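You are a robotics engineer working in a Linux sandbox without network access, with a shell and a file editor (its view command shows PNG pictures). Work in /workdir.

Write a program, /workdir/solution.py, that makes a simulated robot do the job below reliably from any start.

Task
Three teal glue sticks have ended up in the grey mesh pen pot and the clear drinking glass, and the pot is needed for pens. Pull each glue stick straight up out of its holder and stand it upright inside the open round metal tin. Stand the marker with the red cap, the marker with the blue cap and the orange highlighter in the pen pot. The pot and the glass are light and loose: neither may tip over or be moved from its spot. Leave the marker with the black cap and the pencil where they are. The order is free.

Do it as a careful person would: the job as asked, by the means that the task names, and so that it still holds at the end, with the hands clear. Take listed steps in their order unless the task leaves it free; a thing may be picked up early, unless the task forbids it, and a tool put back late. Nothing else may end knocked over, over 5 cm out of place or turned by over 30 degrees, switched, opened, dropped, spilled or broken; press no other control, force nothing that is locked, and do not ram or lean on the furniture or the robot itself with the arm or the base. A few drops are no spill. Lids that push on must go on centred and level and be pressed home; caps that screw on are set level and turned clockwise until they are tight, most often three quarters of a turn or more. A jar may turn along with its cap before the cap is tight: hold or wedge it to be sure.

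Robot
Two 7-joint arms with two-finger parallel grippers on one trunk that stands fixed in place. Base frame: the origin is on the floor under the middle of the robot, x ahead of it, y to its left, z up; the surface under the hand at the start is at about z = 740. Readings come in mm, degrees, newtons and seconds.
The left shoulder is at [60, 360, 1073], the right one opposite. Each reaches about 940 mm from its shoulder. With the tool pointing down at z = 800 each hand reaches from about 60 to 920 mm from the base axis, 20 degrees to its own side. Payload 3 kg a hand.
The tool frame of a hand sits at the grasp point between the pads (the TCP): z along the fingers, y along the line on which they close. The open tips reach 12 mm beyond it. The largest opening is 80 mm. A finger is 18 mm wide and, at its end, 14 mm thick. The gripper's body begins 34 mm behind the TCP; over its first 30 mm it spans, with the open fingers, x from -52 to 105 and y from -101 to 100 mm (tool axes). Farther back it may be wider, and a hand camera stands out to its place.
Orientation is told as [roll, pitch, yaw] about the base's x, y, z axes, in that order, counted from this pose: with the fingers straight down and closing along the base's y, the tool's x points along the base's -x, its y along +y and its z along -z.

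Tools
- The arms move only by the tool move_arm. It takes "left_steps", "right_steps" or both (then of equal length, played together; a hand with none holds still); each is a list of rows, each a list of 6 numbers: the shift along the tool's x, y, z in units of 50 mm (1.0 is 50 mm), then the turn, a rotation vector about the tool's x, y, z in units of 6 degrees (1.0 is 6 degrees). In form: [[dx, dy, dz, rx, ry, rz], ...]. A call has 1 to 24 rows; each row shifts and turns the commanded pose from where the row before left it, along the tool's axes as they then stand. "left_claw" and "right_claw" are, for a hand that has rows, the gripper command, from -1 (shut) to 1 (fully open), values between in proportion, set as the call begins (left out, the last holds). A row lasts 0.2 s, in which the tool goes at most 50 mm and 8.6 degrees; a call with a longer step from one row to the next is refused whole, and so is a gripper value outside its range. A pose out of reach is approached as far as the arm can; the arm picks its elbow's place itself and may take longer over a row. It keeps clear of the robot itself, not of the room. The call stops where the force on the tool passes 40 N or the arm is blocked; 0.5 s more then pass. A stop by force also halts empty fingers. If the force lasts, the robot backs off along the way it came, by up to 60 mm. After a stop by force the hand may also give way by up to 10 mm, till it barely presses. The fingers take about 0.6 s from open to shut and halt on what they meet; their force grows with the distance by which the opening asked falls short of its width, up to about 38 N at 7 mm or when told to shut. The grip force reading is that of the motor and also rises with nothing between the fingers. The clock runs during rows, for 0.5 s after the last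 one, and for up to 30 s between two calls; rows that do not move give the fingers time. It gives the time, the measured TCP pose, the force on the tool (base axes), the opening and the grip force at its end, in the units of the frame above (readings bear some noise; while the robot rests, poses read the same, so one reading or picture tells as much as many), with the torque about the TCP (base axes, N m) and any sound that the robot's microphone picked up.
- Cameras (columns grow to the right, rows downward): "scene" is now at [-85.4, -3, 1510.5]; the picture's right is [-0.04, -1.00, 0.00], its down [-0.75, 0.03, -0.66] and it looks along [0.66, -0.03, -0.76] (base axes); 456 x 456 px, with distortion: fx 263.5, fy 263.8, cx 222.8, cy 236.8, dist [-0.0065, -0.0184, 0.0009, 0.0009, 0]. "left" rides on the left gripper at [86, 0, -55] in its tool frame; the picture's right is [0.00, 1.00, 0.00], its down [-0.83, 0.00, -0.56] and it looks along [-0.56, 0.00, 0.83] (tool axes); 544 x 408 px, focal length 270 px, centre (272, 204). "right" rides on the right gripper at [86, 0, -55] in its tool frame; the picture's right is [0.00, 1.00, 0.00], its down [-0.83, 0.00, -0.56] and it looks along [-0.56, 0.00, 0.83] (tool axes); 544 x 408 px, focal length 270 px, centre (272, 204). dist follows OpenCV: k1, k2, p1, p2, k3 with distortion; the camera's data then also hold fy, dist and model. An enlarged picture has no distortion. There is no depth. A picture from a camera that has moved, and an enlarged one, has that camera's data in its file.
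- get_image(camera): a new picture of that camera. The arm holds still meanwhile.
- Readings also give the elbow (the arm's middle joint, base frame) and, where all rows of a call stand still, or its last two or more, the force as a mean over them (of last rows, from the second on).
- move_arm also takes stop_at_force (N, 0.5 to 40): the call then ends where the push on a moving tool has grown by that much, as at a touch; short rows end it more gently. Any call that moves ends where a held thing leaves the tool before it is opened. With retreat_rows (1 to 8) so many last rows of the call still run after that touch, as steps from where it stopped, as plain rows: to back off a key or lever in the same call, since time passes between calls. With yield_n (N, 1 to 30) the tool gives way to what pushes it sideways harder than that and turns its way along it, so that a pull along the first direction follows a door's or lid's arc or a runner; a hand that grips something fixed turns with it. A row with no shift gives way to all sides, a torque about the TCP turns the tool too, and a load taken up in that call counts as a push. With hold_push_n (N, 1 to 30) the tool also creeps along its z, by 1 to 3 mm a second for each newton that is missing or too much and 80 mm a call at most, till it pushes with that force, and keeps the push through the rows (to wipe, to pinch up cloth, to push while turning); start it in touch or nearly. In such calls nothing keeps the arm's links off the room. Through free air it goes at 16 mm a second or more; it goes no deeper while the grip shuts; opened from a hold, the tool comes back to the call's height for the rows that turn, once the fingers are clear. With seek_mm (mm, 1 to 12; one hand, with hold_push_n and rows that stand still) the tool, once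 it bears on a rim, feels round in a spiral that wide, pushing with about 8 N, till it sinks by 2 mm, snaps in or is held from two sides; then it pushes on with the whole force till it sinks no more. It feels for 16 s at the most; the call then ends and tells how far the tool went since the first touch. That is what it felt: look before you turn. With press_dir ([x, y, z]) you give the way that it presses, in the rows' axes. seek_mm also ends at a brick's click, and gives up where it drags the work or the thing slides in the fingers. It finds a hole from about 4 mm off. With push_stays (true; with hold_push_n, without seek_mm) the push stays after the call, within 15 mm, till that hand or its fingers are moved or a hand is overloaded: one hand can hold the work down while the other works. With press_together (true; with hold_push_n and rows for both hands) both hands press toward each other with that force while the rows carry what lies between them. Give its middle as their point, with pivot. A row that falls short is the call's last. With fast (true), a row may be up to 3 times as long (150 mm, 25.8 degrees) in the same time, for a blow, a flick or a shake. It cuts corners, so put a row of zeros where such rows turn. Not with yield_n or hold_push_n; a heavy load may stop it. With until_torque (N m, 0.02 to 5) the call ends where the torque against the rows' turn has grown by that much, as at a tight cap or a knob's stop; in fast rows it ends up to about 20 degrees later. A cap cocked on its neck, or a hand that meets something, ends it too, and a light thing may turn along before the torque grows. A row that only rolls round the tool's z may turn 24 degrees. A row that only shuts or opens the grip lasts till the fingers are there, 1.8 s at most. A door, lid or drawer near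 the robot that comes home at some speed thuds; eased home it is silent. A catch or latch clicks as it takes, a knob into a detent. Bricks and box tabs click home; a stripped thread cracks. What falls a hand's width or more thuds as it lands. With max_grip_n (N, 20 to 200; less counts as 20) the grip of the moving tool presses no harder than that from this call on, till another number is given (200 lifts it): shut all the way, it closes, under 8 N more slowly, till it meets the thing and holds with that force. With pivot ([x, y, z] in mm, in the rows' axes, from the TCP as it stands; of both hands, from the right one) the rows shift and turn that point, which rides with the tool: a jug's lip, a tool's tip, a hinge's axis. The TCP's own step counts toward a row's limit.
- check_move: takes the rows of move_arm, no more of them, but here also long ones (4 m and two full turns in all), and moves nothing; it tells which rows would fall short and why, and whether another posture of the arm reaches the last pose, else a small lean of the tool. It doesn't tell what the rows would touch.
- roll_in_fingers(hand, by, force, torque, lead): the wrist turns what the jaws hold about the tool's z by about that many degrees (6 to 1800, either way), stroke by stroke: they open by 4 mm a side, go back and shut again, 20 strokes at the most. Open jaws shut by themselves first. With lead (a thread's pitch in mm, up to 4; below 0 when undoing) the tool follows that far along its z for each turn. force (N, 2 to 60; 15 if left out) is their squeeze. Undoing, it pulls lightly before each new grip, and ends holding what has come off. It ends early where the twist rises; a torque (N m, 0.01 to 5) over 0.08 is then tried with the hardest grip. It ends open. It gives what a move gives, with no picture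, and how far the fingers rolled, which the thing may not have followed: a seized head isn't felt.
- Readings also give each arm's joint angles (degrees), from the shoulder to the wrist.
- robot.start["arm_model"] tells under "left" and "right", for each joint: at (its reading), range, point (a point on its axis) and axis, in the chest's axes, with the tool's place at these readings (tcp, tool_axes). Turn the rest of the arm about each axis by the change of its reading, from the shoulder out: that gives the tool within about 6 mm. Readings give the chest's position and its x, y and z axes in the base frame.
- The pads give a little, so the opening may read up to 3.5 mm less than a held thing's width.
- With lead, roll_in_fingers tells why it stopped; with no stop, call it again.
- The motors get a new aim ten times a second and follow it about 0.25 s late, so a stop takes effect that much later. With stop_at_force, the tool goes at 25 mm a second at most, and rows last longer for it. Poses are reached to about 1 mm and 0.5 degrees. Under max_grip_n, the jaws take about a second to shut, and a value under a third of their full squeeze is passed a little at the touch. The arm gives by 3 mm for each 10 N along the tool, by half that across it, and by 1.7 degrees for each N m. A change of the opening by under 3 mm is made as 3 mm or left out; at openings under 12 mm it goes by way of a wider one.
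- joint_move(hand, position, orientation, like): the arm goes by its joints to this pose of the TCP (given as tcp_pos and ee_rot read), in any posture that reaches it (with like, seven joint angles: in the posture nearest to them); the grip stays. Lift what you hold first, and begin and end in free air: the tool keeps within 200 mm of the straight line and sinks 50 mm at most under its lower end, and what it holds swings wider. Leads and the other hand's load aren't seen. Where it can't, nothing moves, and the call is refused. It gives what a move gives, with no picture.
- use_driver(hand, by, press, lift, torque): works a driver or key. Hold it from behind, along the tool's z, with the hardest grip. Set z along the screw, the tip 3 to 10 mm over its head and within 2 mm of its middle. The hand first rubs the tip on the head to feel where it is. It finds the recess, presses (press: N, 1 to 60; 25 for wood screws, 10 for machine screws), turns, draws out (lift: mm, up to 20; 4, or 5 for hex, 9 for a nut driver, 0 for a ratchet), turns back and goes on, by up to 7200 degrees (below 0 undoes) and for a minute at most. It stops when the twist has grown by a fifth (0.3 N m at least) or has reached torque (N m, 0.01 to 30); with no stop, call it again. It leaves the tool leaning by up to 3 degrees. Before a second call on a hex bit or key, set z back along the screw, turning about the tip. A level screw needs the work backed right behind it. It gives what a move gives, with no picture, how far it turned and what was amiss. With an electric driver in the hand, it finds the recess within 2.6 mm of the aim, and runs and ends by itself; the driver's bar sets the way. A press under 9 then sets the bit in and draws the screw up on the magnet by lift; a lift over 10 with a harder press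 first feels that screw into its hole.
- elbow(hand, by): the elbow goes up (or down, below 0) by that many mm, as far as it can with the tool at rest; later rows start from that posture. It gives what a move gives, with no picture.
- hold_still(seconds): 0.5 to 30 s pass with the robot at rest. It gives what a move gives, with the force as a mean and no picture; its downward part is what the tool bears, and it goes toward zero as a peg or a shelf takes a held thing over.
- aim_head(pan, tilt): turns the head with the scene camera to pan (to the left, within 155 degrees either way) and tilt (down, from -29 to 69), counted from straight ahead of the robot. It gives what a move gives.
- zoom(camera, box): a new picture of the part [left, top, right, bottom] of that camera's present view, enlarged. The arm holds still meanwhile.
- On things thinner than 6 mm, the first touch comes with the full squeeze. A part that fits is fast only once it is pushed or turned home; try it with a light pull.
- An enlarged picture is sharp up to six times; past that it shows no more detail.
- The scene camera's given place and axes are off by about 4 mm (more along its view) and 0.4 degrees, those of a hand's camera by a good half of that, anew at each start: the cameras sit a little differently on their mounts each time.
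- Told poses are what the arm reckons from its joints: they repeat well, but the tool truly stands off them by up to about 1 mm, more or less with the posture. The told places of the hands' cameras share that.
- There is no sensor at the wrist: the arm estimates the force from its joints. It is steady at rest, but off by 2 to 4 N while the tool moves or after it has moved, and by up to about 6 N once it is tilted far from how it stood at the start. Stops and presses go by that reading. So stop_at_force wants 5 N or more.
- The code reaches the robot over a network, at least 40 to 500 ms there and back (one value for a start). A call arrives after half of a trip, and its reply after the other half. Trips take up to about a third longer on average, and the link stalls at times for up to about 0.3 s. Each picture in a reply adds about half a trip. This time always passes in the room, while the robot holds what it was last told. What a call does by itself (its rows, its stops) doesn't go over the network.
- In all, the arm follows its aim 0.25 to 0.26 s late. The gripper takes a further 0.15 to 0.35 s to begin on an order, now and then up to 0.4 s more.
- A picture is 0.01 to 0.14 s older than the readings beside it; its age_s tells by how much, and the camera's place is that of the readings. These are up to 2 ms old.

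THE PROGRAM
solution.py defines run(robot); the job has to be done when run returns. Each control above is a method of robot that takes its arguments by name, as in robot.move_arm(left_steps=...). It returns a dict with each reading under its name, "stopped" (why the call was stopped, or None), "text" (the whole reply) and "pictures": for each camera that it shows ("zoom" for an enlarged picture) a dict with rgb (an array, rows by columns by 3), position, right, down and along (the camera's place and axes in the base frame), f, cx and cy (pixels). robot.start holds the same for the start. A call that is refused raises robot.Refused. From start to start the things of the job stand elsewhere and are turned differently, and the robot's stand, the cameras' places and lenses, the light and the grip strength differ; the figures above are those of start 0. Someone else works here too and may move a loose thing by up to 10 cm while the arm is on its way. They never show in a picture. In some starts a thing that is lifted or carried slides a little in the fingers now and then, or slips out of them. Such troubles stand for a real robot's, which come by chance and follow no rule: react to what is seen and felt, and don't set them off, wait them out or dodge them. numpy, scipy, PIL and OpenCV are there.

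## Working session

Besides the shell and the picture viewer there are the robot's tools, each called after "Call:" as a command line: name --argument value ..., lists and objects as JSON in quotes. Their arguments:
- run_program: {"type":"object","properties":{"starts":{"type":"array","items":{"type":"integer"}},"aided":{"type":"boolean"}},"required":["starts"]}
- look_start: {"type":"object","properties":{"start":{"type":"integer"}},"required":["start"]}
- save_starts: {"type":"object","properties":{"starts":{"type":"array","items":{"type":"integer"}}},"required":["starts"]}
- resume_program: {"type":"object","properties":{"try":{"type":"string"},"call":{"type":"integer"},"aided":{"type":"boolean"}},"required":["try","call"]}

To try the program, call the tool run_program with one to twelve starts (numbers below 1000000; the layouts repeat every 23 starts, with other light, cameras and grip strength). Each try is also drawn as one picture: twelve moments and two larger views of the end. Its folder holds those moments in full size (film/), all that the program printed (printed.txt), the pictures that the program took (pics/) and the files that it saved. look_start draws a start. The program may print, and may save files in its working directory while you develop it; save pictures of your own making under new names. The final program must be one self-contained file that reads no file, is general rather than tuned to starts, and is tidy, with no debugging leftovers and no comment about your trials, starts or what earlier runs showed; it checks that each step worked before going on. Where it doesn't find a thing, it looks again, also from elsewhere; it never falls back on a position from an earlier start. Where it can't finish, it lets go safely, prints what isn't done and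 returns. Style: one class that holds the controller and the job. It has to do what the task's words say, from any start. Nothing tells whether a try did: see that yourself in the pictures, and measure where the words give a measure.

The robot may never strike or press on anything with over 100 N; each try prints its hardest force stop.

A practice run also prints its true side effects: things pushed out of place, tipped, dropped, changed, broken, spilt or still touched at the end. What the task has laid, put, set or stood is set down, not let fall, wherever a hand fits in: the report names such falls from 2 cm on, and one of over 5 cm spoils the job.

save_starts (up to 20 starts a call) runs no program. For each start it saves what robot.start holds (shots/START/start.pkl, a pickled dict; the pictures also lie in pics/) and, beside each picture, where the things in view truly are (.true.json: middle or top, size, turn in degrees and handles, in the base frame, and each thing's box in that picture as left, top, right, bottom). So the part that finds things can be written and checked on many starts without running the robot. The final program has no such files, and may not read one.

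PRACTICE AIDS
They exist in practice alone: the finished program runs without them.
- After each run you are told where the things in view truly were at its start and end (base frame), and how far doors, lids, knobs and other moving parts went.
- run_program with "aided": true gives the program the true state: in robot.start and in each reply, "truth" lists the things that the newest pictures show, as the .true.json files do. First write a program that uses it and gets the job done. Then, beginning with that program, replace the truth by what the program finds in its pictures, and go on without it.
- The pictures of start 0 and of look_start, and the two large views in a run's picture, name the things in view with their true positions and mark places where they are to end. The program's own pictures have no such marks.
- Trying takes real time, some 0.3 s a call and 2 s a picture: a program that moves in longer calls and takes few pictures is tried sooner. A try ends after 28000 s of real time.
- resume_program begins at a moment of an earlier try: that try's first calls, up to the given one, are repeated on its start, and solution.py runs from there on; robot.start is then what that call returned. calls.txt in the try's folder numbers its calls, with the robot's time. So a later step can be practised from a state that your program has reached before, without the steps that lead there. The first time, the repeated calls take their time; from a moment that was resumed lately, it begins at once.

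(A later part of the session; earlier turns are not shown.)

```bash
cd /workdir/dev; sed -n 420,830p main.py
```

```text
        view.seen = np.ones_like(red)
        self.hide_fingers(view, pose, opening)
        return view

    def hide(self, view, points):
        """Leave out the part of a view that a convex body covers."""
        hull = cv2.convexHull(np.column_stack(self.project(view, points)).astype(np.int32))
        cv2.fillConvexPoly(view.seen, hull, 0.0)

    def hide_fingers(self, view, pose, opening):
        for finger in finger_points(opening):
            self.hide(view, pose[0] + finger @ pose[1].T)

    def without(self, views, rods):
        """Copies of the views that leave out these rods' colour and the pot's near rim."""
        views = [Record(**{**vars(view), "seen": view.seen.copy()}) for view in views]
        pot = self.holders["pot"]
        rim = np.append(pot.centre, DESK + pot.height - 2.5)
        for view in views:
            arc = rim + 38 * heading(bearing(view.position - rim) + np.arange(-70, 71, 14))
            for start, end in zip(arc, arc[1:]):
                self.hide(view, cylinder_points(start, end, 3.2))
            for rod in rods:
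                for start, stop, radius, coloured in rod.kind.bands:
                    if coloured:
                        self.hide(view, cylinder_points(rod.tail + start * rod.axis,
                                                        rod.tail + stop * rod.axis, radius + 1))
        return views

    def shoot(self, hand, points=None):
        """A picture from a hand's camera, enlarged round the points if any are given."""
        if points is None:
            return self.robot.get_image(camera=hand)["pictures"][hand]
        position, axes = self.measured(hand)
        wide = self.robot.start["pictures"][hand]
        camera = Record(position=position + axes @ CAMERA_PLACE, axes=axes @ CAMERA_AXES,
                        f=wide["f"], cx=wide["cx"], cy=wide["cy"])
        pixels = np.column_stack(self.project(camera, points))
        low = np.clip(pixels.min(0) - 12, 0, PICTURE - 90)
        high = np.clip(pixels.max(0) + 12, low + 90, PICTURE)
        box = [int(value) for value in (*low, *high)]
        return self.robot.zoom(camera=hand, box=box)["pictures"]["zoom"]

    def snap(self, hand, points=None):
        """A view of the room from a hand's camera, leaving out what the hand holds."""
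        view = self.make_view(hand, self.shoot(hand, points), self.measured(hand), self.opening(hand))
        if self.holds(hand):
            self.hide(view, cylinder_points(*self.ends(self.carried()), self.held.kind.radius + 3))
        return view

    # ----------------------------------------------------------------- holders

    def holder_score(self, name, views, centres, width):
        """How well the views show this holder's edges at each of the centres."""
        shape = HOLDERS[name]
        top, radius, inset = DESK + shape.height, shape.radius, min(width, 1.5)
        # Angle from the far side, then radius and height of a point on it and of one beside it.
        if name == "pot":
            pairs = [(a, radius - inset, top, radius + width, top) for a in range(-105, 106, 7)]
            pairs += [(a, 39 - width, DESK, 39 + width, DESK) for a in range(120, 241, 12)]
        elif name == "tin":
            pairs = [(a, 79.5 - width, top, 79.5 + width, top) for a in range(0, 360, 9)]
        else:
            pairs = [(a, 38.3, top - 0.7, 38.3 + side * (1.2 + width), top - 0.7)
                     for a in range(0, 360, 12) for side in (-1, 1)]
        angle, *rings = np.array(pairs, float).T
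        total = weight = 0
        for view in views:
            away = centres[:, :2] - view.position[:2]
            spokes = heading(np.degrees(np.arctan2(away[:, 1:], away[:, :1])) + angle)
            image = np.dstack([view.grey, view.light, view.seen])
            on, off = (self.sample(view, image, centres[:, None] + spokes * r[:, None] + z[:, None] * UP)
                       for r, z in (rings[:2], rings[2:]))
            darker = (off[..., 1] - on[..., 1]) / 0.6
            if name == "glass":
                contrast = np.clip(darker, -1, 1)
            else:
                contrast = np.maximum(on[..., 0] - off[..., 0],
                                      np.clip(darker, -1, 1) * on[..., 0] * off[..., 0])
            seen = on[..., 2] * off[..., 2]
            total, weight = total + (contrast * seen).sum(1), weight + seen.sum(1)
        return total / np.maximum(weight, len(pairs) * min(len(views), 1.5))

    def fit_holder(self, name, views, low, high):
        """The best place for a holder within a rectangle, and its score."""
        grid = np.array([(x, y, 0.0) for x in np.arange(low[0], high[0], 4.0)
                         for y in np.arange(low[1], high[1], 4.0)])
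        grid = grid[self.map_value("edge", grid) > HOLDERS[name].radius - 20]
        for other in self.holders.values():
            if other.name != name:
                gap = np.linalg.norm(grid[:, :2] - other.centre, axis=1) - other.radius
                grid = grid[gap > HOLDERS[name].radius - 12]
        if not len(grid):
            return None, 0.0
        scores = np.concatenate([self.holder_score(name, views, part, 3.5)
                                 for part in np.array_split(grid, len(grid) // 4000 + 1)])
        widths = (1.5, 3.0) if views[0].f < 300 else (0.6, 1.5)

        def score(centres):
            return np.mean([self.holder_score(name, views, centres, w) for w in widths], 0)

        fits = [self.climb(score, start, [2.5, 2.5, 0], 8, 48)
                for start in grid[np.argsort(-scores)[:3]]]
        centre, quality = max(fits, key=lambda fit: fit[1])
        return centre[:2], quality

    def set_holder(self, name, centre):
        """Note a holder's place; what stands in it moves along."""
        if name in self.holders:
            for rod in self.contents(name):
                rod.tail[:2] += centre - self.holders[name].centre
        self.holders[name] = Record(name=name, centre=centre, **vars(HOLDERS[name]))

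    def refit_holder(self, name, views):
        """Measure a holder again near its noted place. Returns how far it lay off."""
        old = self.holders[name].centre
        centre, quality = self.fit_holder(name, views, old - 14, old + 16)
        if quality < HOLDERS[name].sure + 0.1:
            raise RuntimeError(f"the {name} is not where it was")
        self.set_holder(name, centre)
        return np.linalg.norm(centre - old)

    def holder_points(self, name):
        holder = self.holders[name]
        foot = np.append(holder.centre, DESK)
        top = max([DESK + 110] + [end[2] for rod in self.contents(name) for end in self.ends(rod)])
        return cylinder_points(foot, np.append(holder.centre, top), holder.radius + 4)

    # -------------------------------------------------------------------- rods

    @staticmethod
    def ends(rod):
        return rod.tail, rod.tail + rod.kind.length * rod.axis

    def foot(self, rod):
        return min(self.ends(rod), key=lambda end: end[2])

    def carried(self):
        """The held rod in the base frame."""
        held = self.held
        position, axes = self.measured(held.hand)
        return Record(name=held.name, kind=held.kind, tail=position + axes @ held.tail,
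                      axis=axes @ held.axis)

    def holder_of(self, rod):
        """Name of the holder in which a rod rests, or None."""
        for name, holder in self.holders.items():
            if np.linalg.norm(self.foot(rod)[:2] - holder.centre) < holder.radius:
                return name
        return None

    def contents(self, name):
        return [rod for rod in self.rods if self.holder_of(rod) == name]

    def missing(self, name):
        held = [self.held] if self.held else []
        return RODS[name].count - sum(rod.name == name for rod in self.rods + held)

    def outline(self, name, width):
        """Pairs of points just inside and outside the edges of a rod's bands.

        Rows: length and radius of the inner point, the same of the outer one, angle round
        the axis from the side facing the camera, the end that the pair lies on (or 0),
        and its weights for the rod's colour and for white.
        """
        if (name, width) not in self.outlines:
            kind, rows = RODS[name], []
            for start, stop, radius, coloured in kind.bands:
                weights, inset = (1, 0) if coloured else (0, 0.6), min(width, (stop - start) / 2)
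                count = int(np.ceil((stop - start) / (7 if coloured else 11)))
                for s, angle in product(np.linspace(start, stop - 3, 2 * count + 1)[1::2], (-90, 90)):
                    rows.append((s, radius - width, s, radius + width, angle, 0, *weights))
                for s, way in ((start, -1), (stop, 1)):
                    if s in (0, kind.length):
                        r = kind.tip if way > 0 else radius
                        rows += [(s - way * inset, r - width, s + way * width, r + width, angle, way,
                                  *weights) for angle in (-60, -30, 0, 30, 60)]
                    elif coloured:
                        rows += [(s - way * inset, radius, s + way * inset, radius, angle, 0, *weights)
                                 for angle in (-45, 0, 45)]
            self.outlines[name, width] = np.array(rows, np.float32)
        return self.outlines[name, width]

    def edge_samples(self, kind, rows, view, image, tails, axes):
        """The image's values just inside and just outside the outlines of rods in these poses."""
        angle, end = np.radians(rows[:, 4]), rows[:, 5]
        to_camera = view.position - tails
        along = (to_camera * axes).sum(1, keepdims=True)
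        facing = unit(to_camera - along * axes)
        beyond = end * (along - (end > 0) * kind.length) > 0   # then the far arc is the edge
        spokes = (np.where(beyond, -1, 1) * np.cos(angle))[..., None] * facing[:, None] \
            + np.sin(angle)[:, None] * np.cross(axes, facing)[:, None]
        return [self.sample(view, image, tails[:, None] + s[:, None] * axes[:, None] + r[:, None] * spokes)
                for s, r in (rows[:, :2].T, rows[:, 2:4].T)]

    def rod_score(self, name, views, tails, axes, widths, hidden=0.0):
        """How well the views' colours show a rod in each of these poses: 1 is a perfect outline.

        Parts of the outline that cannot be seen score the value of hidden.
        """
        kind = RODS[name]
        rows = np.concatenate([self.outline(name, width) for width in widths])
        weights = np.tile(rows[:, 6:], (len(tails), 1, 1))
        pot, line = self.holders["pot"], tails[:, None] + rows[:, :1] * axes[:, None]
        weights[..., 1] *= (np.linalg.norm(line[..., :2] - pot.centre, axis=2) > pot.radius) \
            | (line[..., 2] > DESK + pot.height)       # white does not show against the mesh
        total = weight = 0
        for view in views:
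            image = np.dstack([view.maps[kind.colour], view.maps["white"], view.seen])
            inner, outer = self.edge_samples(kind, rows, view, image, tails, axes)
            seen = inner[..., 2] * outer[..., 2]
            total = total + (((inner - outer)[..., :2] * weights).sum(2) * seen).sum(1)
            weight = weight + (weights.sum(2) * seen).sum(1)
        whole = np.maximum(weight, weights.sum((1, 2)) * (len(views) if hidden else min(len(views), 1.5)))
        return (total + hidden * (whole - weight)) / whole

    def edge_score(self, name, view, tails, axes, widths):
        """How much a view changes across a rod's outline in these poses, in whatever way."""
        rows = np.concatenate([self.outline(name, width) for width in widths])
        inner, outer = self.edge_samples(RODS[name], rows, view, np.dstack([view.tones, view.seen]), tails, axes)
        change = np.tanh(np.linalg.norm((inner - outer)[..., :3], axis=2) / 0.4)
        return (0.3 + (change - 0.3) * inner[..., 3] * outer[..., 3]).mean(1)

    def rest(self, name, poses):
        """Tails and axes of rods that rest on the desk or on a holder's floor.

        A pose is the x and y of the middle of the cap, and a vector along the axis.
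        """
        kind, axes = RODS[name], unit(poses[:, 2:])
        tails = np.column_stack([poses[:, :2], np.zeros(len(poses))]) - np.mean(kind.bands[-1][:2]) * axes
        feet = tails + kind.length * axes * (axes[:, 2:] < 0)
        floor = np.full(len(poses), DESK)
        for holder in self.holders.values():
            floor[np.linalg.norm(feet[:, :2] - holder.centre, axis=1) < holder.radius] += holder.floor
        tails[:, 2] = floor + kind.radius * np.linalg.norm(axes[:, :2], axis=1) \
            - kind.length * np.minimum(axes[:, 2], 0)
        return tails, axes

    def rest_score(self, name, views, poses, widths, others, hidden=0.0):
        """rod_score of resting poses, less penalties for passing through things, for leaning on
        air, and for leaning so little that the rod would right itself."""
        kind = RODS[name]
        tails, axes = self.rest(name, poses)
        line = tails[:, None] + np.linspace(0.08, 0.92, 8)[:, None] * kind.length * axes[:, None]
        gaps = self.clearance(line, others) - kind.radius
        prop = np.where(axes[:, 2] > 0, gaps[:, 4:].min(1), gaps[:, :4].min(1))
        lean, tipping = np.linalg.norm(axes[:, :2], axis=1), 2 * kind.tip / kind.length
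        leaning = ramp(lean, 0.02, 0.08) * ramp(abs(axes[:, 2]), 0.08, 0.2)
        return self.rod_score(name, views, tails, axes, widths, hidden) \
            - 0.04 * np.maximum(-4 - gaps.min(1), 0) \
            - leaning * (0.15 * ramp(prop, 3, 8) + 0.1 * ramp(lean, tipping, 0.7 * tipping))

    def fit_rod(self, name, views, pose, spread, others):
        """Refine a resting pose. The rod is taken as upright or level unless it clearly leans."""
        widths = (1.5, 4.0) if views[0].f < 300 else (0.6, 1.5, 4.0)

        def score(poses, hidden=0.3):
            return self.rest_score(name, views, poses, widths, others, hidden)

        pose, fit = self.climb(score, pose, spread)
        axis = unit(pose[2:])
        if abs(axis[2]) > 0.7:
            plain = self.climb(score, [*pose[:2], 0, 0, np.sign(axis[2])], [3, 3, 0, 0, 0], 8, 48)
        else:
            plain = self.climb(score, [*pose[:2], *axis[:2], 0], [2, 2, 0.02, 0.02, 0], 8, 64)
        poses = (plain[0] if plain[1] > fit - 0.04 else pose)[None]
        tails, axes = self.rest(name, poses)
        return Record(name=name, kind=RODS[name], tail=tails[0], axis=axes[0], quality=score(poses, 0.0)[0])

    def guess_poses(self, name, views):
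        """Poses, lying, upright and leaning, that put a coloured band on a patch of that colour."""
        kind, count, guesses = RODS[name], 150, []
        middles = np.array([(start + stop) / 2 for start, stop, _, coloured in kind.bands if coloured])
        for view in views:
            mask = (view.maps[kind.colour] * view.seen > 0.45).astype(np.uint8)
            _, labels, stats, centres = cv2.connectedComponentsWithStats(mask)
            pixel_area = (np.linalg.norm(view.position[2] - DESK) / view.f) ** 2
            for label in np.argsort(-stats[1:, 4])[:12] + 1:
                if stats[label, 4] * pixel_area < 20:
                    break
                pixels = self.random.choice(np.argwhere(labels == label)[:, ::-1], count).astype(float)
                pixels[::2] = centres[label]
                rays = np.column_stack([(pixels + 0.5 - [view.cx, view.cy]) / view.f,
                                        np.ones(count)]) @ view.axes.T
                lean = np.radians(self.random.choice([90, 90, 90, 90, 0, 0, 0, 12, 22, 32], count))
                axes = heading(self.random.uniform(0, 360, count)) * np.sin(lean)[:, None]
                axes[:, 2] = np.round(np.cos(lean), 6) * self.random.choice([-1, 1], count)
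                s = self.random.choice(middles, count)
                z = DESK + 3 + kind.radius * np.sin(lean) + s * axes[:, 2] \
                    - kind.length * np.minimum(axes[:, 2], 0)
                points = view.position + rays * ((z - view.position[2]) / rays[:, 2])[:, None]
                caps = points + (middles[-1] - s)[:, None] * axes
                guesses.append(np.column_stack([caps[:, :2], axes])[rays[:, 2] < -0.1])
        return np.concatenate(guesses) if guesses else np.zeros((0, 5))

    def find_rod(self, name, views, place):
        """The best new rod of this kind in a holder, or on the bare desk if place is None."""
        views = self.without(views, self.rods)
        poses = self.guess_poses(name, views)
        tails, axes = self.rest(name, poses)
        feet = (tails + RODS[name].length * axes * (axes[:, 2:] < 0))[:, :2]
        inside = {holder.name: np.linalg.norm(feet - holder.centre, axis=1) < holder.radius
                  for holder in self.holders.values()}
        inside[None] = ~np.any(list(inside.values()), 0) & (self.map_value("edge", feet) > -15) \
            & (feet[:, 0] < SHOULDER[0] + REACH + 160)
        poses = poses[inside[place]]
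        if not len(poses):
            return None

        def score(trials):
            return self.rest_score(name, views, trials, (4.0,), self.rods)

        order = np.argsort(-np.concatenate([score(part) for part in
                                            np.array_split(poses, len(poses) // 2000 + 1)]))
        poses, fits = poses[order], []
        while len(poses) and len(fits) < 8:
            fits.append(self.climb(score, poses[0], [5, 5, 0.1, 0.1, 0.04], 6, 80))
            poses = poses[np.linalg.norm((poses - poses[0]) * [1, 1, 40, 40, 40], axis=1) > 16]
        fits.sort(key=lambda fit: -fit[1])
        rods = [self.fit_rod(name, views, pose, [2, 2, 0.04, 0.04, 0.04], self.rods)
                for pose, _ in fits[:3]]
        return max((rod for rod in rods if self.holder_of(rod) == place),
                   key=lambda rod: rod.quality, default=None)

    def find_rods(self, views, place, sure):
        """Note the missing rods that show in a holder, or on the bare desk if place is None."""
        for name in RODS:
            while self.missing(name):
                rod = self.find_rod(name, views, place)
                if rod is None or rod.quality < sure:
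                    break
                self.rods.append(rod)

    def refit_rod(self, rod, views):
        """Measure a resting rod again near its noted place."""
        others = [other for other in self.rods if other is not rod]
        cap = rod.tail + np.mean(rod.kind.bands[-1][:2]) * rod.axis
        fit = self.fit_rod(rod.name, self.without(views, others), [*cap[:2], *rod.axis],
                           [3, 3, 0.04, 0.04, 0.02], others)
        if fit.quality < (0.28 if self.holder_of(rod) else 0.45):
            raise RuntimeError(f"the {rod.name} is not where it was")
        rod.tail, rod.axis = fit.tail, fit.axis

    def held_views(self):
        """Views of the held rod from its own hand, and from the other hand, which turns to it."""
        hand, rod = self.held.hand, self.carried()
        other, points = OTHER[hand], cylinder_points(*self.ends(rod), 45)
        position = PARKING * [1, SIDE[other], 1]
        self.travel(other, position, bearing(rod.tail - position), -28)
        views = [self.make_view(eye, self.shoot(eye, points), self.measured(eye), self.opening(eye))
                 for eye in (hand, other)]
        self.hide_fingers(views[1], self.measured(hand), self.opening(hand))
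        return views

    def refit_held(self):
        """Look at how the held rod sits in the fingers. Returns how far its ends lay off."""
        held, views = self.held, self.held_views()
        position, axes = self.measured(held.hand)

        def shifted(slips):
            """Tails and axes after a turn about the pads and a slide along and across the rod."""
            turns = Rotation.from_euler("y", slips[:, :1], degrees=True)
            along = turns.apply(held.axis)
            return PAD + turns.apply(held.tail - PAD) + slips[:, 1:2] * along \
                + slips[:, 2:3] * np.cross(along, [0, 1, 0]), along

        def score(slips, widths=(0.5, 1.5)):
            """The last two numbers of a slip let the other hand's view lie a little off."""
            tails, along = shifted(slips)
            fit = -np.abs(slips) @ [0.002, 0.002, 0.02, 0.02, 0.02]
            for view, off in zip(views, (0, slips[:, 3:] @ views[1].axes[:, :2].T)):
                pose = position + tails @ axes.T + off, along @ axes.T
                fit += self.edge_score(held.name, view, *pose, widths) \
                    + 0.6 * self.rod_score(held.name, [view], *pose, widths, 0.3)
            return fit

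        grid = np.array(list(product(np.arange(-60.0, 61, 3), np.arange(-24.0, 25, 4), [0], [0], [0])))
        starts = grid[np.argmax(score(grid, (2.0, 4.0)))], np.zeros(5)
        slip, _ = max((self.climb(score, start, [2, 2, 1, 1.5, 1.5]) for start in starts),
                      key=lambda fit: fit[1])
        before = self.ends(held)
        held.tail, held.axis = (values[0] for values in shifted(slip[None]))
        return np.linalg.norm(np.subtract(self.ends(held), before), axis=1).max()

    # --------------------------------------------------------- map of the desk

    def map_desk(self, views):
        """Map the distance from the desk's edge, and from dark, bulky things on the desk."""
        xs, ys = (np.arange(low, high, CELL) for low, high in WORK_AREA.T)
        points = np.dstack([*np.meshgrid(xs, ys, indexing="ij"), np.full((len(xs), len(ys)), DESK)])
        layers = [self.sample(view, np.dstack([view.maps["desk"], view.light, view.seen]), points)
                  for view in views]
        bare = sum((layer[..., 0] * layer[..., 2] > 0.6) for layer in layers) > 0
        bare = cv2.morphologyEx(bare.astype(np.uint8), cv2.MORPH_OPEN, np.ones((7, 7)))
        _, labels, stats, _ = cv2.connectedComponentsWithStats(bare)
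        top = np.zeros_like(bare)
        hull = cv2.convexHull(cv2.findNonZero((labels == 1 + np.argmax(stats[1:, 4])).astype(np.uint8)))
        cv2.fillConvexPoly(top, hull, 1)
        lit = sum((layer[..., 2] > 0.99) & (layer[..., 1] > -1.1) for layer in layers) > 0
        clutter = cv2.morphologyEx((top & ~lit).astype(np.uint8), cv2.MORPH_OPEN, np.ones((13, 13)))

        def distance(mask):
            return CELL * cv2.distanceTransform(np.pad(mask, 1), cv2.DIST_L2, 5)[1:-1, 1:-1]

        self.desk = {"edge": distance(top) - distance(1 - top),
                     "clutter": CELL * cv2.distanceTransform(1 - clutter, cv2.DIST_L2, 5)}

    def map_value(self, layer, points):
        cells = ((points[..., :2] - WORK_AREA[0]) / CELL).astype(int)
        cells = np.clip(cells, 0, np.array(self.desk[layer].shape) - 1)
        return self.desk[layer][cells[..., 0], cells[..., 1]]
```

```bash
cd /workdir/dev; sed -n 830,1300p main.py
```

```text
        return self.desk[layer][cells[..., 0], cells[..., 1]]

    def clearance(self, points, rods):
        """Distance of points from the holders' walls, the given rods and the clutter."""
        z = points[..., 2]
        gap = corner_distance(self.map_value("clutter", points) - 8, z - CLUTTER_TOP)
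        for holder in self.holders.values():
            radial = np.linalg.norm(points[..., :2] - holder.centre, axis=-1)
            wall = np.maximum(holder.bore - radial, radial - holder.radius)
            gap = np.minimum(gap, corner_distance(wall, z - DESK - holder.height))
        for rod in rods:
            offset = points - np.mean(self.ends(rod), 0)
            along = offset @ rod.axis
            radial = np.linalg.norm(offset - along[..., None] * rod.axis, axis=-1)
            gap = np.minimum(gap, corner_distance(radial - rod.kind.radius,
                                                  abs(along) - rod.kind.length / 2))
        return gap

    # ----------------------------------------------------------- looking round

    def survey(self, vantage):
        """Wide views of the desk from both hands. The first ones also calibrate the cameras."""
        x, outer, inner, z = vantage
        stops = [("left", outer), ("right", -inner), ("right", -outer), ("left", inner)]
        views, shots = [], []
        self.make_room_for("right")
        for hand, y in stops:
            self.travel(hand, [x, y, z])
            if self.cameras:
                views.append(self.snap(hand))
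            else:
                shots.append((hand, self.shoot(hand), self.measured(hand), self.opening(hand)))
        for hand in SIDE if shots else ():
            start = (self.robot.start["pictures"][hand], self.start_poses[hand])
            self.calibrate(hand, [start] + [shot[1:3] for shot in shots if shot[0] == hand])
        return views + [self.make_view(*shot) for shot in shots]

    def look(self, hand, name, side):
        """An enlarged view into a holder, from its left (side 1) or its right (-1)."""
        holder = self.holders[name]
        position = np.array([*holder.centre, 0.0])
        position[2] = self.cruise_height(hand, position)
        height = position[2] - CAMERA_PLACE[2] - DESK - holder.height
        position[:2] += CAMERA_PLACE[0] - holder.radius / 2 - 0.45 * height, side * (holder.radius / 2 + 45)
        self.travel(hand, *within_reach(hand, position))
        return self.snap(hand, self.holder_points(name))

    def near_side(self, hand, name):
        return 1 if self.aim[hand].position[1] > self.holders[name].centre[1] else -1

    def inspect(self, hand, name):
        """Look into a holder from two sides, and note its place and what is in it."""
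        self.make_room_for(hand)
        side = self.near_side(hand, name)
        views = [self.look(hand, name, side), self.look(hand, name, -side)]
        self.refit_holder(name, views)
        self.rods = [rod for rod in self.rods if self.holder_of(rod) != name]
        self.find_rods(views, name, 0.28)

    def nearer_hand(self, point):
        return "left" if point[1] > 70 else "right"

    def take_stock(self):
        """Find all things anew, looking again from elsewhere while any is missing."""
        for hand in SIDE:
            self.rise(hand)
        for hand in filter(self.twisted, SIDE):
            self.park(hand)
        self.rods, self.holders = [], {}
        for _ in VANTAGES:
            views = self.survey(next(self.vantages))
            self.map_desk(views)
            for name, shape in HOLDERS.items():
                if name not in self.holders:
                    centre, quality = self.fit_holder(name, views, (420, -540), (880, 420))
                    if quality >= shape.sure:
                        self.set_holder(name, centre)
            if len(self.holders) < len(HOLDERS):
                continue
            self.find_rods(views, None, 0.55)
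            for name in ("glass", "tin", "pot"):
                self.inspect(self.nearer_hand(self.holders[name].centre), name)
            if not any(map(self.missing, RODS)):
                return
        for name in HOLDERS.keys() - self.holders.keys():
            raise RuntimeError(f"the {name} is not to be seen")
        self.find_rods(views, None, 0.42)

    # ---------------------------------------------------------------- planning

    def hand_gap(self, hand, options, rods):
        """For each option, the least distance of the fingers and the hand from other things."""
        positions = np.array([option.position for option in options])
        axes = tool_axes(*np.array([(option.yaw, option.pitch) for option in options]).T)
        fingers = {width: finger_points(width).reshape(-1, 3)
                   for width in {option.opening for option in options}}
        fingers = np.array([fingers[option.opening] for option in options])
        spheres = hand_spheres()
        tips = positions[:, None] + fingers @ axes.transpose(0, 2, 1)
        body = np.concatenate([positions[:, None] + spheres[:, :3] @ axes.transpose(0, 2, 1),
                               arm_shape(hand, positions, axes).wrist[:, None]], 1)
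        radii = np.append(spheres[:, 3], 65)
        gaps = [(np.minimum(self.clearance(body, rods), body[..., 2] - DESK) - radii).min(1)]
        gaps += [self.clearance(tips + lift * UP, rods).min(1) for lift in (0, 12, 28)]
        return np.min(gaps, 0)

    @staticmethod
    def within_range(hand, options, above):
        """The options that this arm can take, from above too, with the cost of its strain added."""
        positions = np.array([option.position for option in options])
        yaws, pitches = np.array([(option.yaw, option.pitch) for option in options]).T
        axes = tool_axes(yaws, pitches)
        arm, raised = (arm_shape(hand, positions + lift * UP, axes) for lift in (0, above))
        outward = bearing((arm.wrist - SHOULDER * [1, SIDE[hand], 1]).T)
        low, high = WRIST_TURN
        offset = (SIDE[hand] * (yaws - outward) - low) % 360 + low
        turn = offset + (arm.turn - offset + 180) % 360 - 180
        length, bend = np.maximum(arm.length, raised.length), np.minimum(arm.bend, raised.bend)
        fine = (low < turn) & (turn < high) & (length < REACH) & (bend > 18)
        cost = 0.004 * abs(offset) + 0.001 * length + 0.025 * np.maximum(length - REACH + 50, 0) \
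            + 0.12 * np.maximum(42 - bend, 0) + 0.05 * np.maximum(turn - high + 20, 0)
        return [Record(**{**vars(options[i]), "hand": hand, "cost": options[i].cost + cost[i],
                          "yaw": outward[i] + SIDE[hand] * offset[i]}) for i in np.flatnonzero(fine)]

    def best(self, options, hands, rods, enough, above):
        """The reachable option that keeps clearest of other things at the least cost."""
        rated = []
        for hand in hands if options else ():
            own = self.within_range(hand, options, above)
            for first in range(0, len(own), 400):
                part = own[first:first + 400]
                for option, gap in zip(part, self.hand_gap(hand, part, rods)):
                    option.gap = min(gap, option.gap)
                    option.merit = min(option.gap, enough) - option.cost
            rated += own
        rated = sorted((option for option in rated if option.gap > -1.5), key=lambda option: -option.merit)
        for _ in range(12):
            if not rated:
                break
            choice = rated[0]
            self.make_room_for(choice.hand)
            goals = self.route(choice.hand, choice.position + above * UP, choice.yaw, choice.pitch)
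            if self.reaches(choice.hand, goals + [(choice.position, choice.yaw, choice.pitch)]):
                return choice
            rated = [option for option in rated if option.hand != choice.hand
                     or np.hypot(option.yaw - choice.yaw, option.pitch - choice.pitch) > 8]
        return None

    def top_grasps(self, rod):
        """Ways to take a standing or leaning rod by its upper end."""
        foot, top = sorted(self.ends(rod), key=lambda end: end[2])
        up, radius = unit(top - foot), rod.kind.radius
        lean = np.degrees(np.arccos(min(up[2], 1)))
        if lean < 3:
            turns = [(yaw, pitch) for yaw in range(0, 360, 15) for pitch in (0, -12)]
        else:
            turns = [(bearing(up) + 90 - 90 * way, way * lean * part)
                     for way in (1, -1) for part in (0, 0.5, 1)]
        for (yaw, pitch), depth, offset, gap in product(turns, (7, 14), (-5, -2.5, 0, 2.5, 5), (2.2, 5)):
            yield Record(position=top - depth * up + offset * heading(yaw), yaw=yaw, pitch=pitch,
                         opening=2 * (radius + gap), gap=gap,
                         cost=0.12 * abs(offset) + 0.05 * abs(pitch) + 0.08 * (14 - depth))

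    def side_grasps(self, rod):
        """Ways to take a lying rod: near an end, so that it can be stood up, or else anywhere."""
        kind, (tail, cap) = rod.kind, self.ends(rod)
        for end, way in ((tail, -1), (cap, 1)):
            outward = way * rod.axis
            for inset, pitch, gap in product((kind.grip, 35, 55), (30, 22, 0), (3, 6, 12)):
                position = end - inset * outward
                angle = np.radians(pitch)
                position[2] = max(position[2] - 2, DESK + 12 * np.cos(angle) + 9 * np.sin(angle) + 1)
                direct = inset == kind.grip and pitch > 0 and (way > 0 or kind.home == "pot")
                yield Record(position=position, yaw=bearing(outward), pitch=pitch, gap=gap,
                             opening=2 * (kind.radius + gap), cost=0.1 * (30 - pitch) if direct else 12)

    def plan_grasp(self, rod, hands):
        options = list(self.top_grasps(rod) if abs(rod.axis[2]) > 0.5 else self.side_grasps(rod))
        return self.best(options, hands, [other for other in self.rods if other is not rod], 10, HOVER)

    def plan_release(self, place):
        """Where to stand the held rod in a holder, or to put it on the desk if place is None."""
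        held, kind = self.held, self.held.kind
        top, foot = sorted(self.ends(held), key=np.linalg.norm)
        down = unit(foot - top)
        pitch, point, rest = -np.degrees(np.arctan2(down[0], down[2])), foot, 0.0
        if place:
            if not -80 < pitch < 45 or (place == "tin" and down @ held.axis > 0):
                return None
            holder = self.holders[place]
            middle = np.append(holder.centre, DESK + holder.floor)
            slot = holder.slots[min(len(self.contents(place)), 2)]
            spots = [middle + part * holder.ring * heading(slot + angle)
                     for part, step in ((1, 15), (0.75, 30), (0.5, 45)) for angle in range(0, 360, step)]
            costs = [0.06 * np.linalg.norm(spot - spots[0]) for spot in spots]
            yaws = range(-150, 151, 10)
            enough = min(holder.bore - holder.ring - kind.radius, 14) + held.doubt
        else:
            if abs(pitch) > 40:
                pitch, point, rest = pitch - 90 * np.sign(pitch), (foot + top) / 2, kind.radius
            spots = [np.array([x, y, DESK + rest])
                     for x, y in product(range(520, 681, 40), range(-440, 441, 40))
                     if self.map_value("edge", np.array([x, y])) > 90]
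            costs = [0.02 * abs(spot[1] - self.holders[kind.home].centre[1]) + 3 * self.random.random()
                     for spot in spots]
            yaws, enough = range(-180, 180, 45), 70
        options = []
        for yaw in yaws:
            axes = tool_axes(yaw, pitch)
            points = np.array(spots)[:, None] + (np.linspace(top, foot, 15) - point) @ axes.T
            gaps = self.clearance(points, self.rods).min(1) - kind.radius
            options += [Record(position=spot - axes @ point, yaw=yaw, pitch=pitch, gap=gap, cost=cost,
                               opening=held.width + 7, place=place)
                        for spot, cost, gap in zip(spots, costs, gaps) if gap > -1.5]
        return self.best(options, [held.hand], self.rods, enough, 100)

    # ----------------------------------------------------------------- the job

    def fetch(self, rod, grasp):
        """Take a rod, after a last look from just above it, and pull it straight up."""
        hand, place = grasp.hand, self.holder_of(rod)
        aside = [self.look(hand, place, self.near_side(hand, place))] if place else []
        for _ in range(3):
            planned = grasp
            self.travel(hand, grasp.position + HOVER * UP, grasp.yaw, grasp.pitch)
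            view = self.snap(hand, self.holder_points(place) if place else cylinder_points(*self.ends(rod), 35))
            if place and self.refit_holder(place, [view]) > 5:
                raise RuntimeError(f"the {place} has been moved")
            self.refit_rod(rod, [view] + aside)
            grasp = self.plan_grasp(rod, [hand])
            if grasp is None:
                raise RuntimeError(f"the {hand} hand cannot get at the {rod.name}")
            if np.linalg.norm(grasp.position - planned.position) < 12 and abs(grasp.yaw - planned.yaw) < 20:
                break
        else:
            raise RuntimeError(f"the {rod.name} shows differently at each look")
        self.set_opening(hand, grasp.opening)
        self.move(hand, [(grasp.position + height * UP, grasp.yaw, grasp.pitch) for height in (HOVER, 32)])
        if self.lower(hand, grasp.position) > 3:
            raise RuntimeError(f"the fingers met something on their way to the {rod.name}")
        self.set_opening(hand, 0)
        width = self.opening(hand)
        if not -4 < width - 2 * rod.kind.radius < 3.5:
            self.set_opening(hand, grasp.opening)
            raise RuntimeError(f"the fingers did not close on the {rod.name}")
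        self.placed[rod.name] = [self.foot(other) for other in self.rods
                                 if other.name == rod.name and self.is_home(other)]
        position, axes = self.measured(hand)
        self.rods = [other for other in self.rods if other is not rod]
        self.held = Record(name=rod.name, kind=rod.kind, hand=hand, width=max(width, 2 * rod.kind.radius),
                           tail=(rod.tail - position) @ axes * [1, 0, 1],
                           axis=unit(rod.axis @ axes * [1, 0, 1]), doubt=0.0)
        self.rise(hand)

    def hover(self, place):
        """Take the held rod over the spot where it is to be set down. Returns that spot."""
        held = self.held
        spot = (place and self.plan_release(place)) or self.plan_release(None)
        if spot is None:
            raise RuntimeError(f"there is no room to put the {held.name} down")
        height = self.cruise_height(held.hand, spot.position)
        self.travel(held.hand, np.append(spot.position[:2], height), spot.yaw, spot.pitch)
        return spot

    def put_down(self, place):
        """Set the held rod down in a holder, or on the desk to be taken again in a better way."""
        hand, name = self.held.hand, self.held.name
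        self.hover(place)
        for _ in range(3):
            moved = self.refit_held()
            spot = self.hover(place)
            if moved < 12:
                break
        else:
            raise RuntimeError(f"the {name} keeps shifting in the fingers")
        if self.lower(hand, spot.position, beyond=6) > 7:
            self.held.doubt += 4
            raise RuntimeError(f"the {name} met something on its way down")
        rod, self.held = self.carried(), None
        self.rods.append(rod)
        if spot.place:
            self.placed[name].append(self.foot(rod))
        self.set_opening(hand, spot.opening)
        self.rise(hand)
        return spot.place

    def deliver(self):
        """Bring the held rod to its holder, and see that it stands there."""
        hand, name, home = self.held.hand, self.held.name, self.held.kind.home
        self.make_room_for(hand)
        if self.refit_holder(home, [self.look(hand, home, self.near_side(hand, home))]) > 6:
            raise RuntimeError(f"the {home} has been moved")
        count = len(self.contents(home))
        if self.put_down(home) is None:
            raise RuntimeError(f"the {name} was put on the desk for a better grip")
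        self.inspect(self.nearer_hand(self.holders[home].centre) if home == "tin" else hand, home)
        if len(self.contents(home)) <= count:
            raise RuntimeError(f"the {name} does not show in the {home}")

    def is_home(self, rod):
        """Whether a rod stands in its holder, and was set down there rather than let fall."""
        home, spots = rod.kind.home, self.placed[rod.name]
        standing = rod.axis[2] > 0.99 if home == "tin" else abs(rod.axis[2]) > 0.5
        if not standing or self.holder_of(rod) != home:
            return False
        return sum(other.name == rod.name for other in self.contents(home)) <= len(spots) \
            or any(np.linalg.norm(self.foot(rod) - spot) < 15 for spot in spots)

    def next_job(self):
        """The next rod that a hand can get at, and how. Pens wait till the pot is free for them."""
        taken = any(rod.kind.home != "pot" for rod in self.contents("pot"))
        waiting = [rod for rod in self.rods
                   if not self.is_home(rod) and not (taken and rod.kind.home == "pot")]
        waiting.sort(key=lambda rod: (self.failures.count(rod.name) // 4, rod.kind.home == "pot",
                                      self.holder_of(rod) != "pot", rod.tail[0] + rod.tail[1]))
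        for rod in waiting:
            for hand in filter(self.twisted, SIDE):
                self.park(hand)
            grasp = self.plan_grasp(rod, SIDE)
            if grasp:
                return rod, grasp
        return None

    def work(self):
        """Move rods until none of those noted can be moved. Returns whether any was."""
        moved = bool(self.held)
        if self.held:
            self.deliver()
        while job := self.next_job():
            self.failures.append(job[0].name)
            self.fetch(*job)
            self.deliver()
            self.failures.pop()
            moved = True
        return moved

    def not_done(self):
        return [f"{name} not seen" for name in RODS for _ in range(self.missing(name))] \
            + [f"{rod.name} not stood in the {rod.kind.home}" for rod in self.rods if not self.is_home(rod)]

    def withdraw(self):
        """Put down what is still held, and take the hands out of the way."""
        if self.held:
            hand = self.held.hand
            try:
                self.rise(hand)
                self.put_down(None)
            except (RuntimeError, self.robot.Refused):
                if self.held:
                    self.lower(hand, self.aim[hand].position * [1, 1, 0] + DESK * UP)
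                    self.rods.append(self.carried())
                    self.held = None
                    self.set_opening(hand, 40)
        for hand in SIDE:
            self.rise(hand)
            self.park(hand)

    def run(self):
        """Work until a fresh look at the whole desk shows that nothing is left to do."""
        idle = 0
        for _ in range(ROUNDS):
            try:
                self.take_stock()
                idle = 0 if self.work() else idle + 1
                if idle > 2 or (idle and not self.not_done()):
                    break
            except (RuntimeError, self.robot.Refused) as trouble:
                print(f"Looking again: {trouble}.")
        try:
            self.withdraw()
        except (RuntimeError, self.robot.Refused) as trouble:
            print(f"Could not withdraw: {trouble}.")
        left = self.not_done()
        print("Not done: " + "; ".join(left) + "." if left else "Done.")


def run(robot):
    DeskJob(robot).run()
```

```bash
cd /workdir/dev; cat harness.py; cat calls.py; cat load.py; cat test_plan.py; cat test_see.py
```

```text
# ---- development harness
import pickle, traceback, time as _time, builtins as _b
_log=open('log.txt','w')
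def print(*a):
    _b.print(*a,file=_log,flush=True)
    if str(a[0]).startswith(('Looking','Done','Not done','Could not')): _b.print(*a)
_NM={'glue stick':'glue stick','highlighter':'highlighter','red marker':'marker pen','blue marker':'marker pen'}
_HN={'pot':'pen pot','tin':'cable tin','glass':'tumbler'}
def _r(x,n=1): return np.round(np.asarray(x,float),n).tolist()
class Proxy:
    def __init__(s,robot): s._r=robot; s.start=robot.start; s.Refused=robot.Refused; s.truth=robot.start.get('truth') or []; s.n=0; s.log=[]
    def __getattr__(s,k):
        f=getattr(s._r,k)
        def g(**kw):
            s.n+=1; r=f(**kw)
            if k in('get_image','zoom'): s.truth=r.get('truth') or []
            if k=='check_move' and 'fall short' in r['text']: print('      check:',r['text'][:230].replace('\n',' '))
            if k=='joint_move': print('      #%d joint_move'%s.n,kw['hand'],[round(q) for q in s.last[kw['hand']+'_joint angles']],'->',[round(q) for q in r[kw['hand']+'_joint angles']])
            if 'left_joint angles' in r: s.last=r
            if k=='move_arm':
                heard=[l for l in r['text'].split('\n') if 'heard' in l]
                h='left' if 'left_steps' in kw else 'right'
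                s.log.append((s.n,r['time'],h,r[h+'_tcp_pos'],r[h+'_ee_rot'],r[h+'_grip_width'],r[h+'_ft_force'],[round(q) for q in r[h+'_joint angles']],r['stopped'],r[h+'_elbow']))
                if heard or r['stopped']: print('      #%d t%.0f'%(s.n,r['time']),h,r[h+'_tcp_pos'],'F',r[h+'_ft_force'],(r['stopped'] or '')[:60],heard or '')
            return r
        return g
class Dbg(DeskJob):
    def __init__(s,robot):
        super().__init__(Proxy(robot)); s.shots=[]; s.tag='start'
    def say(s,*a): print('#%d t%.0f'%(s.robot.n,s.state['time']),*a)
    def shoot(s,hand,points=None):
        p=super().shoot(hand,points)
        import copy
        s.shots.append(dict(n=s.robot.n,tag=s.tag,hand=hand,poses={h:(s.measured(h),s.opening(h)) for h in SIDE},pic=p,pose=s.measured(hand),w=s.opening(hand),truth=s.robot.truth,held=copy.deepcopy(s.held),rods=copy.deepcopy(s.rods),holders=copy.deepcopy(s.holders)))
        return p
    def err(s,rod):
        mid=rod.tail+rod.kind.length/2*rod.axis
        T=[t for t in s.robot.truth if t['name']==_NM[rod.name] and 'centre' in t]
        o=f"{rod.name[:4]}{_r(mid,0)} el{np.degrees(np.arcsin(np.clip(rod.axis[2],-1,1))):.0f} az{bearing(rod.axis):.0f}"
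        if hasattr(rod,'quality'): o+=f" q{rod.quality:.2f}"
        if T:
            t=min(T,key=lambda t:np.linalg.norm(mid-t['centre']))
            if np.linalg.norm(mid-t['centre'])<40: o+=f" e{_r(mid-t['centre'])} t{t['tilt']}/{t['yaw']:.0f}"
        return o
    def refit_holder(s,name,views):
        old=s.holders[name].centre
        d=super().refit_holder(name,views)
        T=[t for t in s.robot.truth if t['name']==_HN[name]]
        print('    ',name,_r(s.holders[name].centre),'q%.2f'%s.hq,'d%.1f'%d,'e',_r(s.holders[name].centre-T[0]['centre'][:2]) if T else '')
        return d
    def fit_holder(s,name,views,low,high):
        c,q=super().fit_holder(name,views,low,high); s.hq=q
        if q<.42: print('     weak',name,_r(c) if c is not None else c,'%.2f'%q)
        return c,q
    def find_rod(s,name,views,place):
        r=super().find_rod(name,views,place)
        if r is not None and r.quality>(.15 if place else .35): print('       ?',place,s.err(r))
        return r
    def fit_rod(s,*a):
        r=super().fit_rod(*a); s.rq=r.quality; return r
    def refit_rod(s,rod,views):
        try: super().refit_rod(rod,views)
        finally: rod.quality=s.rq; print('     refit',s.err(rod))
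    def rod_score(s,*a):
        r=super().rod_score(*a); s.last=r; return r
    def climb(s,*a,**k):
        r=super().climb(*a,**k); s.lastclimb=r; return r
    def refit_held(s):
        s.tag='held'; old=s.carried(); r=super().refit_held()
        print('     held',s.err(old),'fit',_r(s.lastclimb[0]),'q%.2f'%s.lastclimb[1],'moved %.1f'%r,'-> '+s.err(s.carried())); return r
    def survey(s,v): s.tag='survey'; s.say('SURVEY'); return super().survey(v)
    def inspect(s,hand,name): s.tag='inspect '+name; s.say('inspect',hand,name); super().inspect(hand,name)
    def fetch(s,rod,g): s.tag='fetch'; s.say('FETCH',s.err(rod)); super().fetch(rod,g)
    def deliver(s): s.tag='deliver'; s.say('DELIVER w',s.opening(s.held.hand)); super().deliver()
    def best(s,*a):
        t=_time.process_time(); c=super().best(*a)
        print('     plan',(c.hand,_r(c.position),'yaw %.0f pitch %.0f open %.1f gap %.1f cost %.1f'%(c.yaw,c.pitch,c.opening,c.gap,c.cost)) if c else None,'%.1fs'%(_time.process_time()-t)); return c
    def lower(s,hand,position,beyond=0.0):
        r=super().lower(hand,position,beyond); s.say('   lowered off',_r(s.measured(hand)[0]-position),'q',[round(q) for q in s.state[hand+'_joint angles']]); return r
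def run(robot):
    j=Dbg(robot)
    try: j.run()
    except BaseException: print('Could not',traceback.format_exc()[-400:])
    j.say('END','lowest elbow',min((l[9] for l in j.robot.log),key=lambda e:e[2]))

    pickle.dump(dict(shots=j.shots,cameras=j.cameras,desk=j.desk,log=j.robot.log,start={k:v for k,v in robot.start.items()}),open('data.pkl','wb'))
import sys,pickle
D=pickle.load(open(f'/workdir/runs/{sys.argv[1]}/data.pkl','rb'))
for l in D['log']:
    if int(sys.argv[2])<=l[0]<=int(sys.argv[3]): print(*l[:8],(l[8] or '')[:70])
import pickle,glob,numpy as np
from PIL import Image, ImageDraw
def load(run): return pickle.load(open(f'/workdir/runs/{run}/data.pkl','rb'))
def sheet(ims,out='/tmp/m.png',cols=4,scale=1,labels=None):
    ims=[Image.fromarray(np.ascontiguousarray(i).astype(np.uint8)).convert('RGB') for i in ims]
    w=max(i.width for i in ims);h=max(i.height for i in ims)
    W=Image.new('RGB',(w*cols,h*((len(ims)+cols-1)//cols))); d=ImageDraw.Draw(W)
    for k,i in enumerate(ims):
        W.paste(i,(w*(k%cols),h*(k//cols)))
        if labels: d.text((w*(k%cols)+3,h*(k//cols)+3),str(labels[k]),fill=(255,0,255))
    if scale!=1: W=W.resize((int(W.width*scale),int(W.height*scale)),Image.LANCZOS)
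    W.save(out)
import cv2
def draw(J,view,rgb,rods,col=(255,0,255)):
    import main as M
    im=np.ascontiguousarray(np.clip(rgb,0,255).astype(np.uint8)).copy()
    for r in rods:
        for a,b,rad,c in r.kind.bands:
            P=M.cylinder_points(r.tail+a*r.axis,r.tail+b*r.axis,rad)
            h=cv2.convexHull((np.column_stack(J.project(view,P))*16).astype(np.int32))
            cv2.polylines(im,[h],True,col,1,cv2.LINE_AA,4)
    return im
def job(run):
    import main as M
    from types import SimpleNamespace as NS
    D=load(run); J=M.DeskJob(NS(start=D['start'])); J.cameras=D['cameras']; J.desk=D['desk']; return J,D
def restore(J,d):
    import copy, main as M
    from base import rpy_of
    J.held,J.rods,J.holders=copy.deepcopy((d['held'],d['rods'],d['holders']))
    h=d['hand']; J.state=dict(J.state); J.state[h+'_tcp_pos']=d['pose'][0]; J.state[h+'_ee_rot']=rpy_of(d['pose'][1]); J.state[h+'_grip_width']=d['w']
    J.shoot=lambda *a:d['pic']
def view(J,d):
    restore(J,d); return J.snap(d['hand'])
import json,pickle,sys,glob,numpy as np,cv2
import main as M
from types import SimpleNamespace as NS
from load import load
DESK0=load('010_start0')['desk']
def things(k):
    T={}
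    for f in glob.glob(f'/workdir/shots/{k}/pics/*.true.json'):
        for t in json.load(open(f))['things']:
            if 'centre' in t: T[(t['name'],tuple(t['centre']))]=t
    return list(T.values())
def setup(k):
    st=pickle.load(open(f'/workdir/shots/{k}/start.pkl','rb'))
    J=M.DeskJob(NS(start=st)); J.reaches=lambda *a:True; J.make_room_for=lambda h:None
    T=things(k)
    pot=np.array([t for t in T if t['name']=='pen pot'][0]['centre'][:2])
    sh=((pot-[740,-50])/M.CELL).astype(int)
    J.desk={'edge':np.full(DESK0['edge'].shape,200.),'clutter':np.roll(DESK0['clutter'],sh,(0,1))}
    for n,h in (('pot','pen pot'),('tin','cable tin'),('glass','tumbler')):
        J.set_holder(n,np.array(([t['centre'][:2] for t in T if t['name']==h]+[pot+[-10,-350]])[0],float))
    return J,T
def rod(name,c,axis):
    k=M.RODS[name]; return NS(name=name,kind=k,tail=np.array(c,float)-k.length/2*axis,axis=axis)
def show(J,g):
    if g is None: return 'NONE'
    a=M.arm_shape(g.hand,g.position,M.tool_axes(g.yaw,g.pitch))
    return f"{g.hand[0]} y{g.yaw:.0f} p{g.pitch:.0f} gap{g.gap:.1f} c{g.cost:.1f} L{a.length:.0f} b{a.bend:.0f} t{a.turn:.0f}"
def grab(J,r,g):
    axes=M.tool_axes(g.yaw,g.pitch); J.rods=[o for o in J.rods if o is not r]
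    J.held=NS(name=r.name,kind=r.kind,hand=g.hand,axis=M.unit(r.axis@axes*[1,0,1]),tail=(r.tail-g.position)@axes*[1,0,1])
def drop(J,s):
    axes=M.tool_axes(s.yaw,s.pitch); h=J.held
    J.rods.append(NS(name=h.name,kind=h.kind,tail=s.position+axes@h.tail,axis=axes@h.axis)); J.held=None
if __name__=='__main__':
  S=[]
  import os
  if os.environ.get('SL'): M.HOLDERS['pot'].slots=eval(os.environ['SL'])
  for k in (map(int,sys.argv[1:]) if len(sys.argv)>1 else range(23)):
    J,T=setup(k)
    P=[t for t in T if t['name'] in('marker pen','highlighter')]
    print(k,'pot',J.holders['pot'].centre,len(P),'printer' if J.desk['clutter'].min()<1 else '')
    J.rods=[rod('highlighter' if t['name']=='highlighter' else 'red marker',t['centre'],M.heading(t['yaw'])) for t in P]
    for r in sorted(J.rods,key=lambda r:r.tail[1]):
        g=J.plan_grasp(r,M.SIDE); o=f"   {r.name[:3]} {(r.tail+r.kind.length/2*r.axis)[:2].round()} az{M.bearing(r.axis):.0f}: {show(J,g)}"
        if g:
            grab(J,r,g); s=J.plan_release('pot'); o+='  ->  '+show(J,s)
            if not s:
                s=J.plan_release(None); o+=f' lay {s.position.round()} '+show(J,s); drop(J,s); r=J.rods[-1]; g=J.plan_grasp(r,M.SIDE); o+=' again '+show(J,g); grab(J,r,g); s=J.plan_release('pot'); o+='  ->  '+show(J,s)
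            if s: drop(J,s); S.append((s.gap,s.cost))
            J.held=None
        print(o)
  S=np.array(S); print(np.percentile(S[:,0],[0,10,33,50]).round(1),np.percentile(S[:,1],[50,67,90,100]).round(1))
import sys,copy,time,numpy as np
from load import *
import main as M
NM={'glue stick':'glue stick','highlighter':'highlighter','red marker':'marker pen','blue marker':'marker pen'}
RUNS=['010_start0']+['011_start%d'%i for i in (1,2,4,7,10,15,18,21)]
def tr(rod,truth):
    mid=rod.tail+rod.kind.length/2*rod.axis
    T=[t for t in truth if t['name']==NM[rod.name] and 'centre' in t]
    if not T: return None,None
    t=min(T,key=lambda t:np.linalg.norm(mid-t['centre'])); return t,mid-t['centre']
def fetch_cases(run):
    J,D=job(run); S=D['shots']
    for i,d in enumerate(S):
        if d['tag']!='fetch' or (i+1<len(S) and S[i+1]['tag']=='fetch'): continue
        restore(J,d)
        if not J.rods: continue
        rod=min(J.rods,key=lambda r:min(np.linalg.norm((e-d['pose'][0])[:2]) for e in J.ends(r)))
        place=J.holder_of(rod); side=[]
        if place:
            prev=[p for p in S[:i] if (p['tag']=='fetch' and p is S[i-1]) or p['tag']=='inspect '+place]
            side=[view(J,prev[-1])]
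        v=view(J,d)
        rod=min(J.rods,key=lambda r:min(np.linalg.norm((e-d['pose'][0])[:2]) for e in J.ends(r)))
        yield J,d,rod,place,v,side
if __name__=='__main__':
  for run in (sys.argv[1:] or RUNS):
    for J,d,rod,place,v,side in fetch_cases(run):
        if not place: continue
        o=f"{run[4:]} #{d['n']} {place} {rod.name[:4]}"
        for vs in ([v],[v]+side):
            r=copy.deepcopy(rod); keep=J.rods; J.rods=[r if x is rod else x for x in keep]
            try: J.refit_rod(r,vs); t,e=tr(r,d['truth']); o+=f" | e{e[:2].round(1)} lean {np.degrees(np.arccos(abs(r.axis[2]))):.0f}/{t['tilt']}"
            except RuntimeError as x: o+=' | FAIL'
            J.rods=keep
        print(o,flush=True)
```

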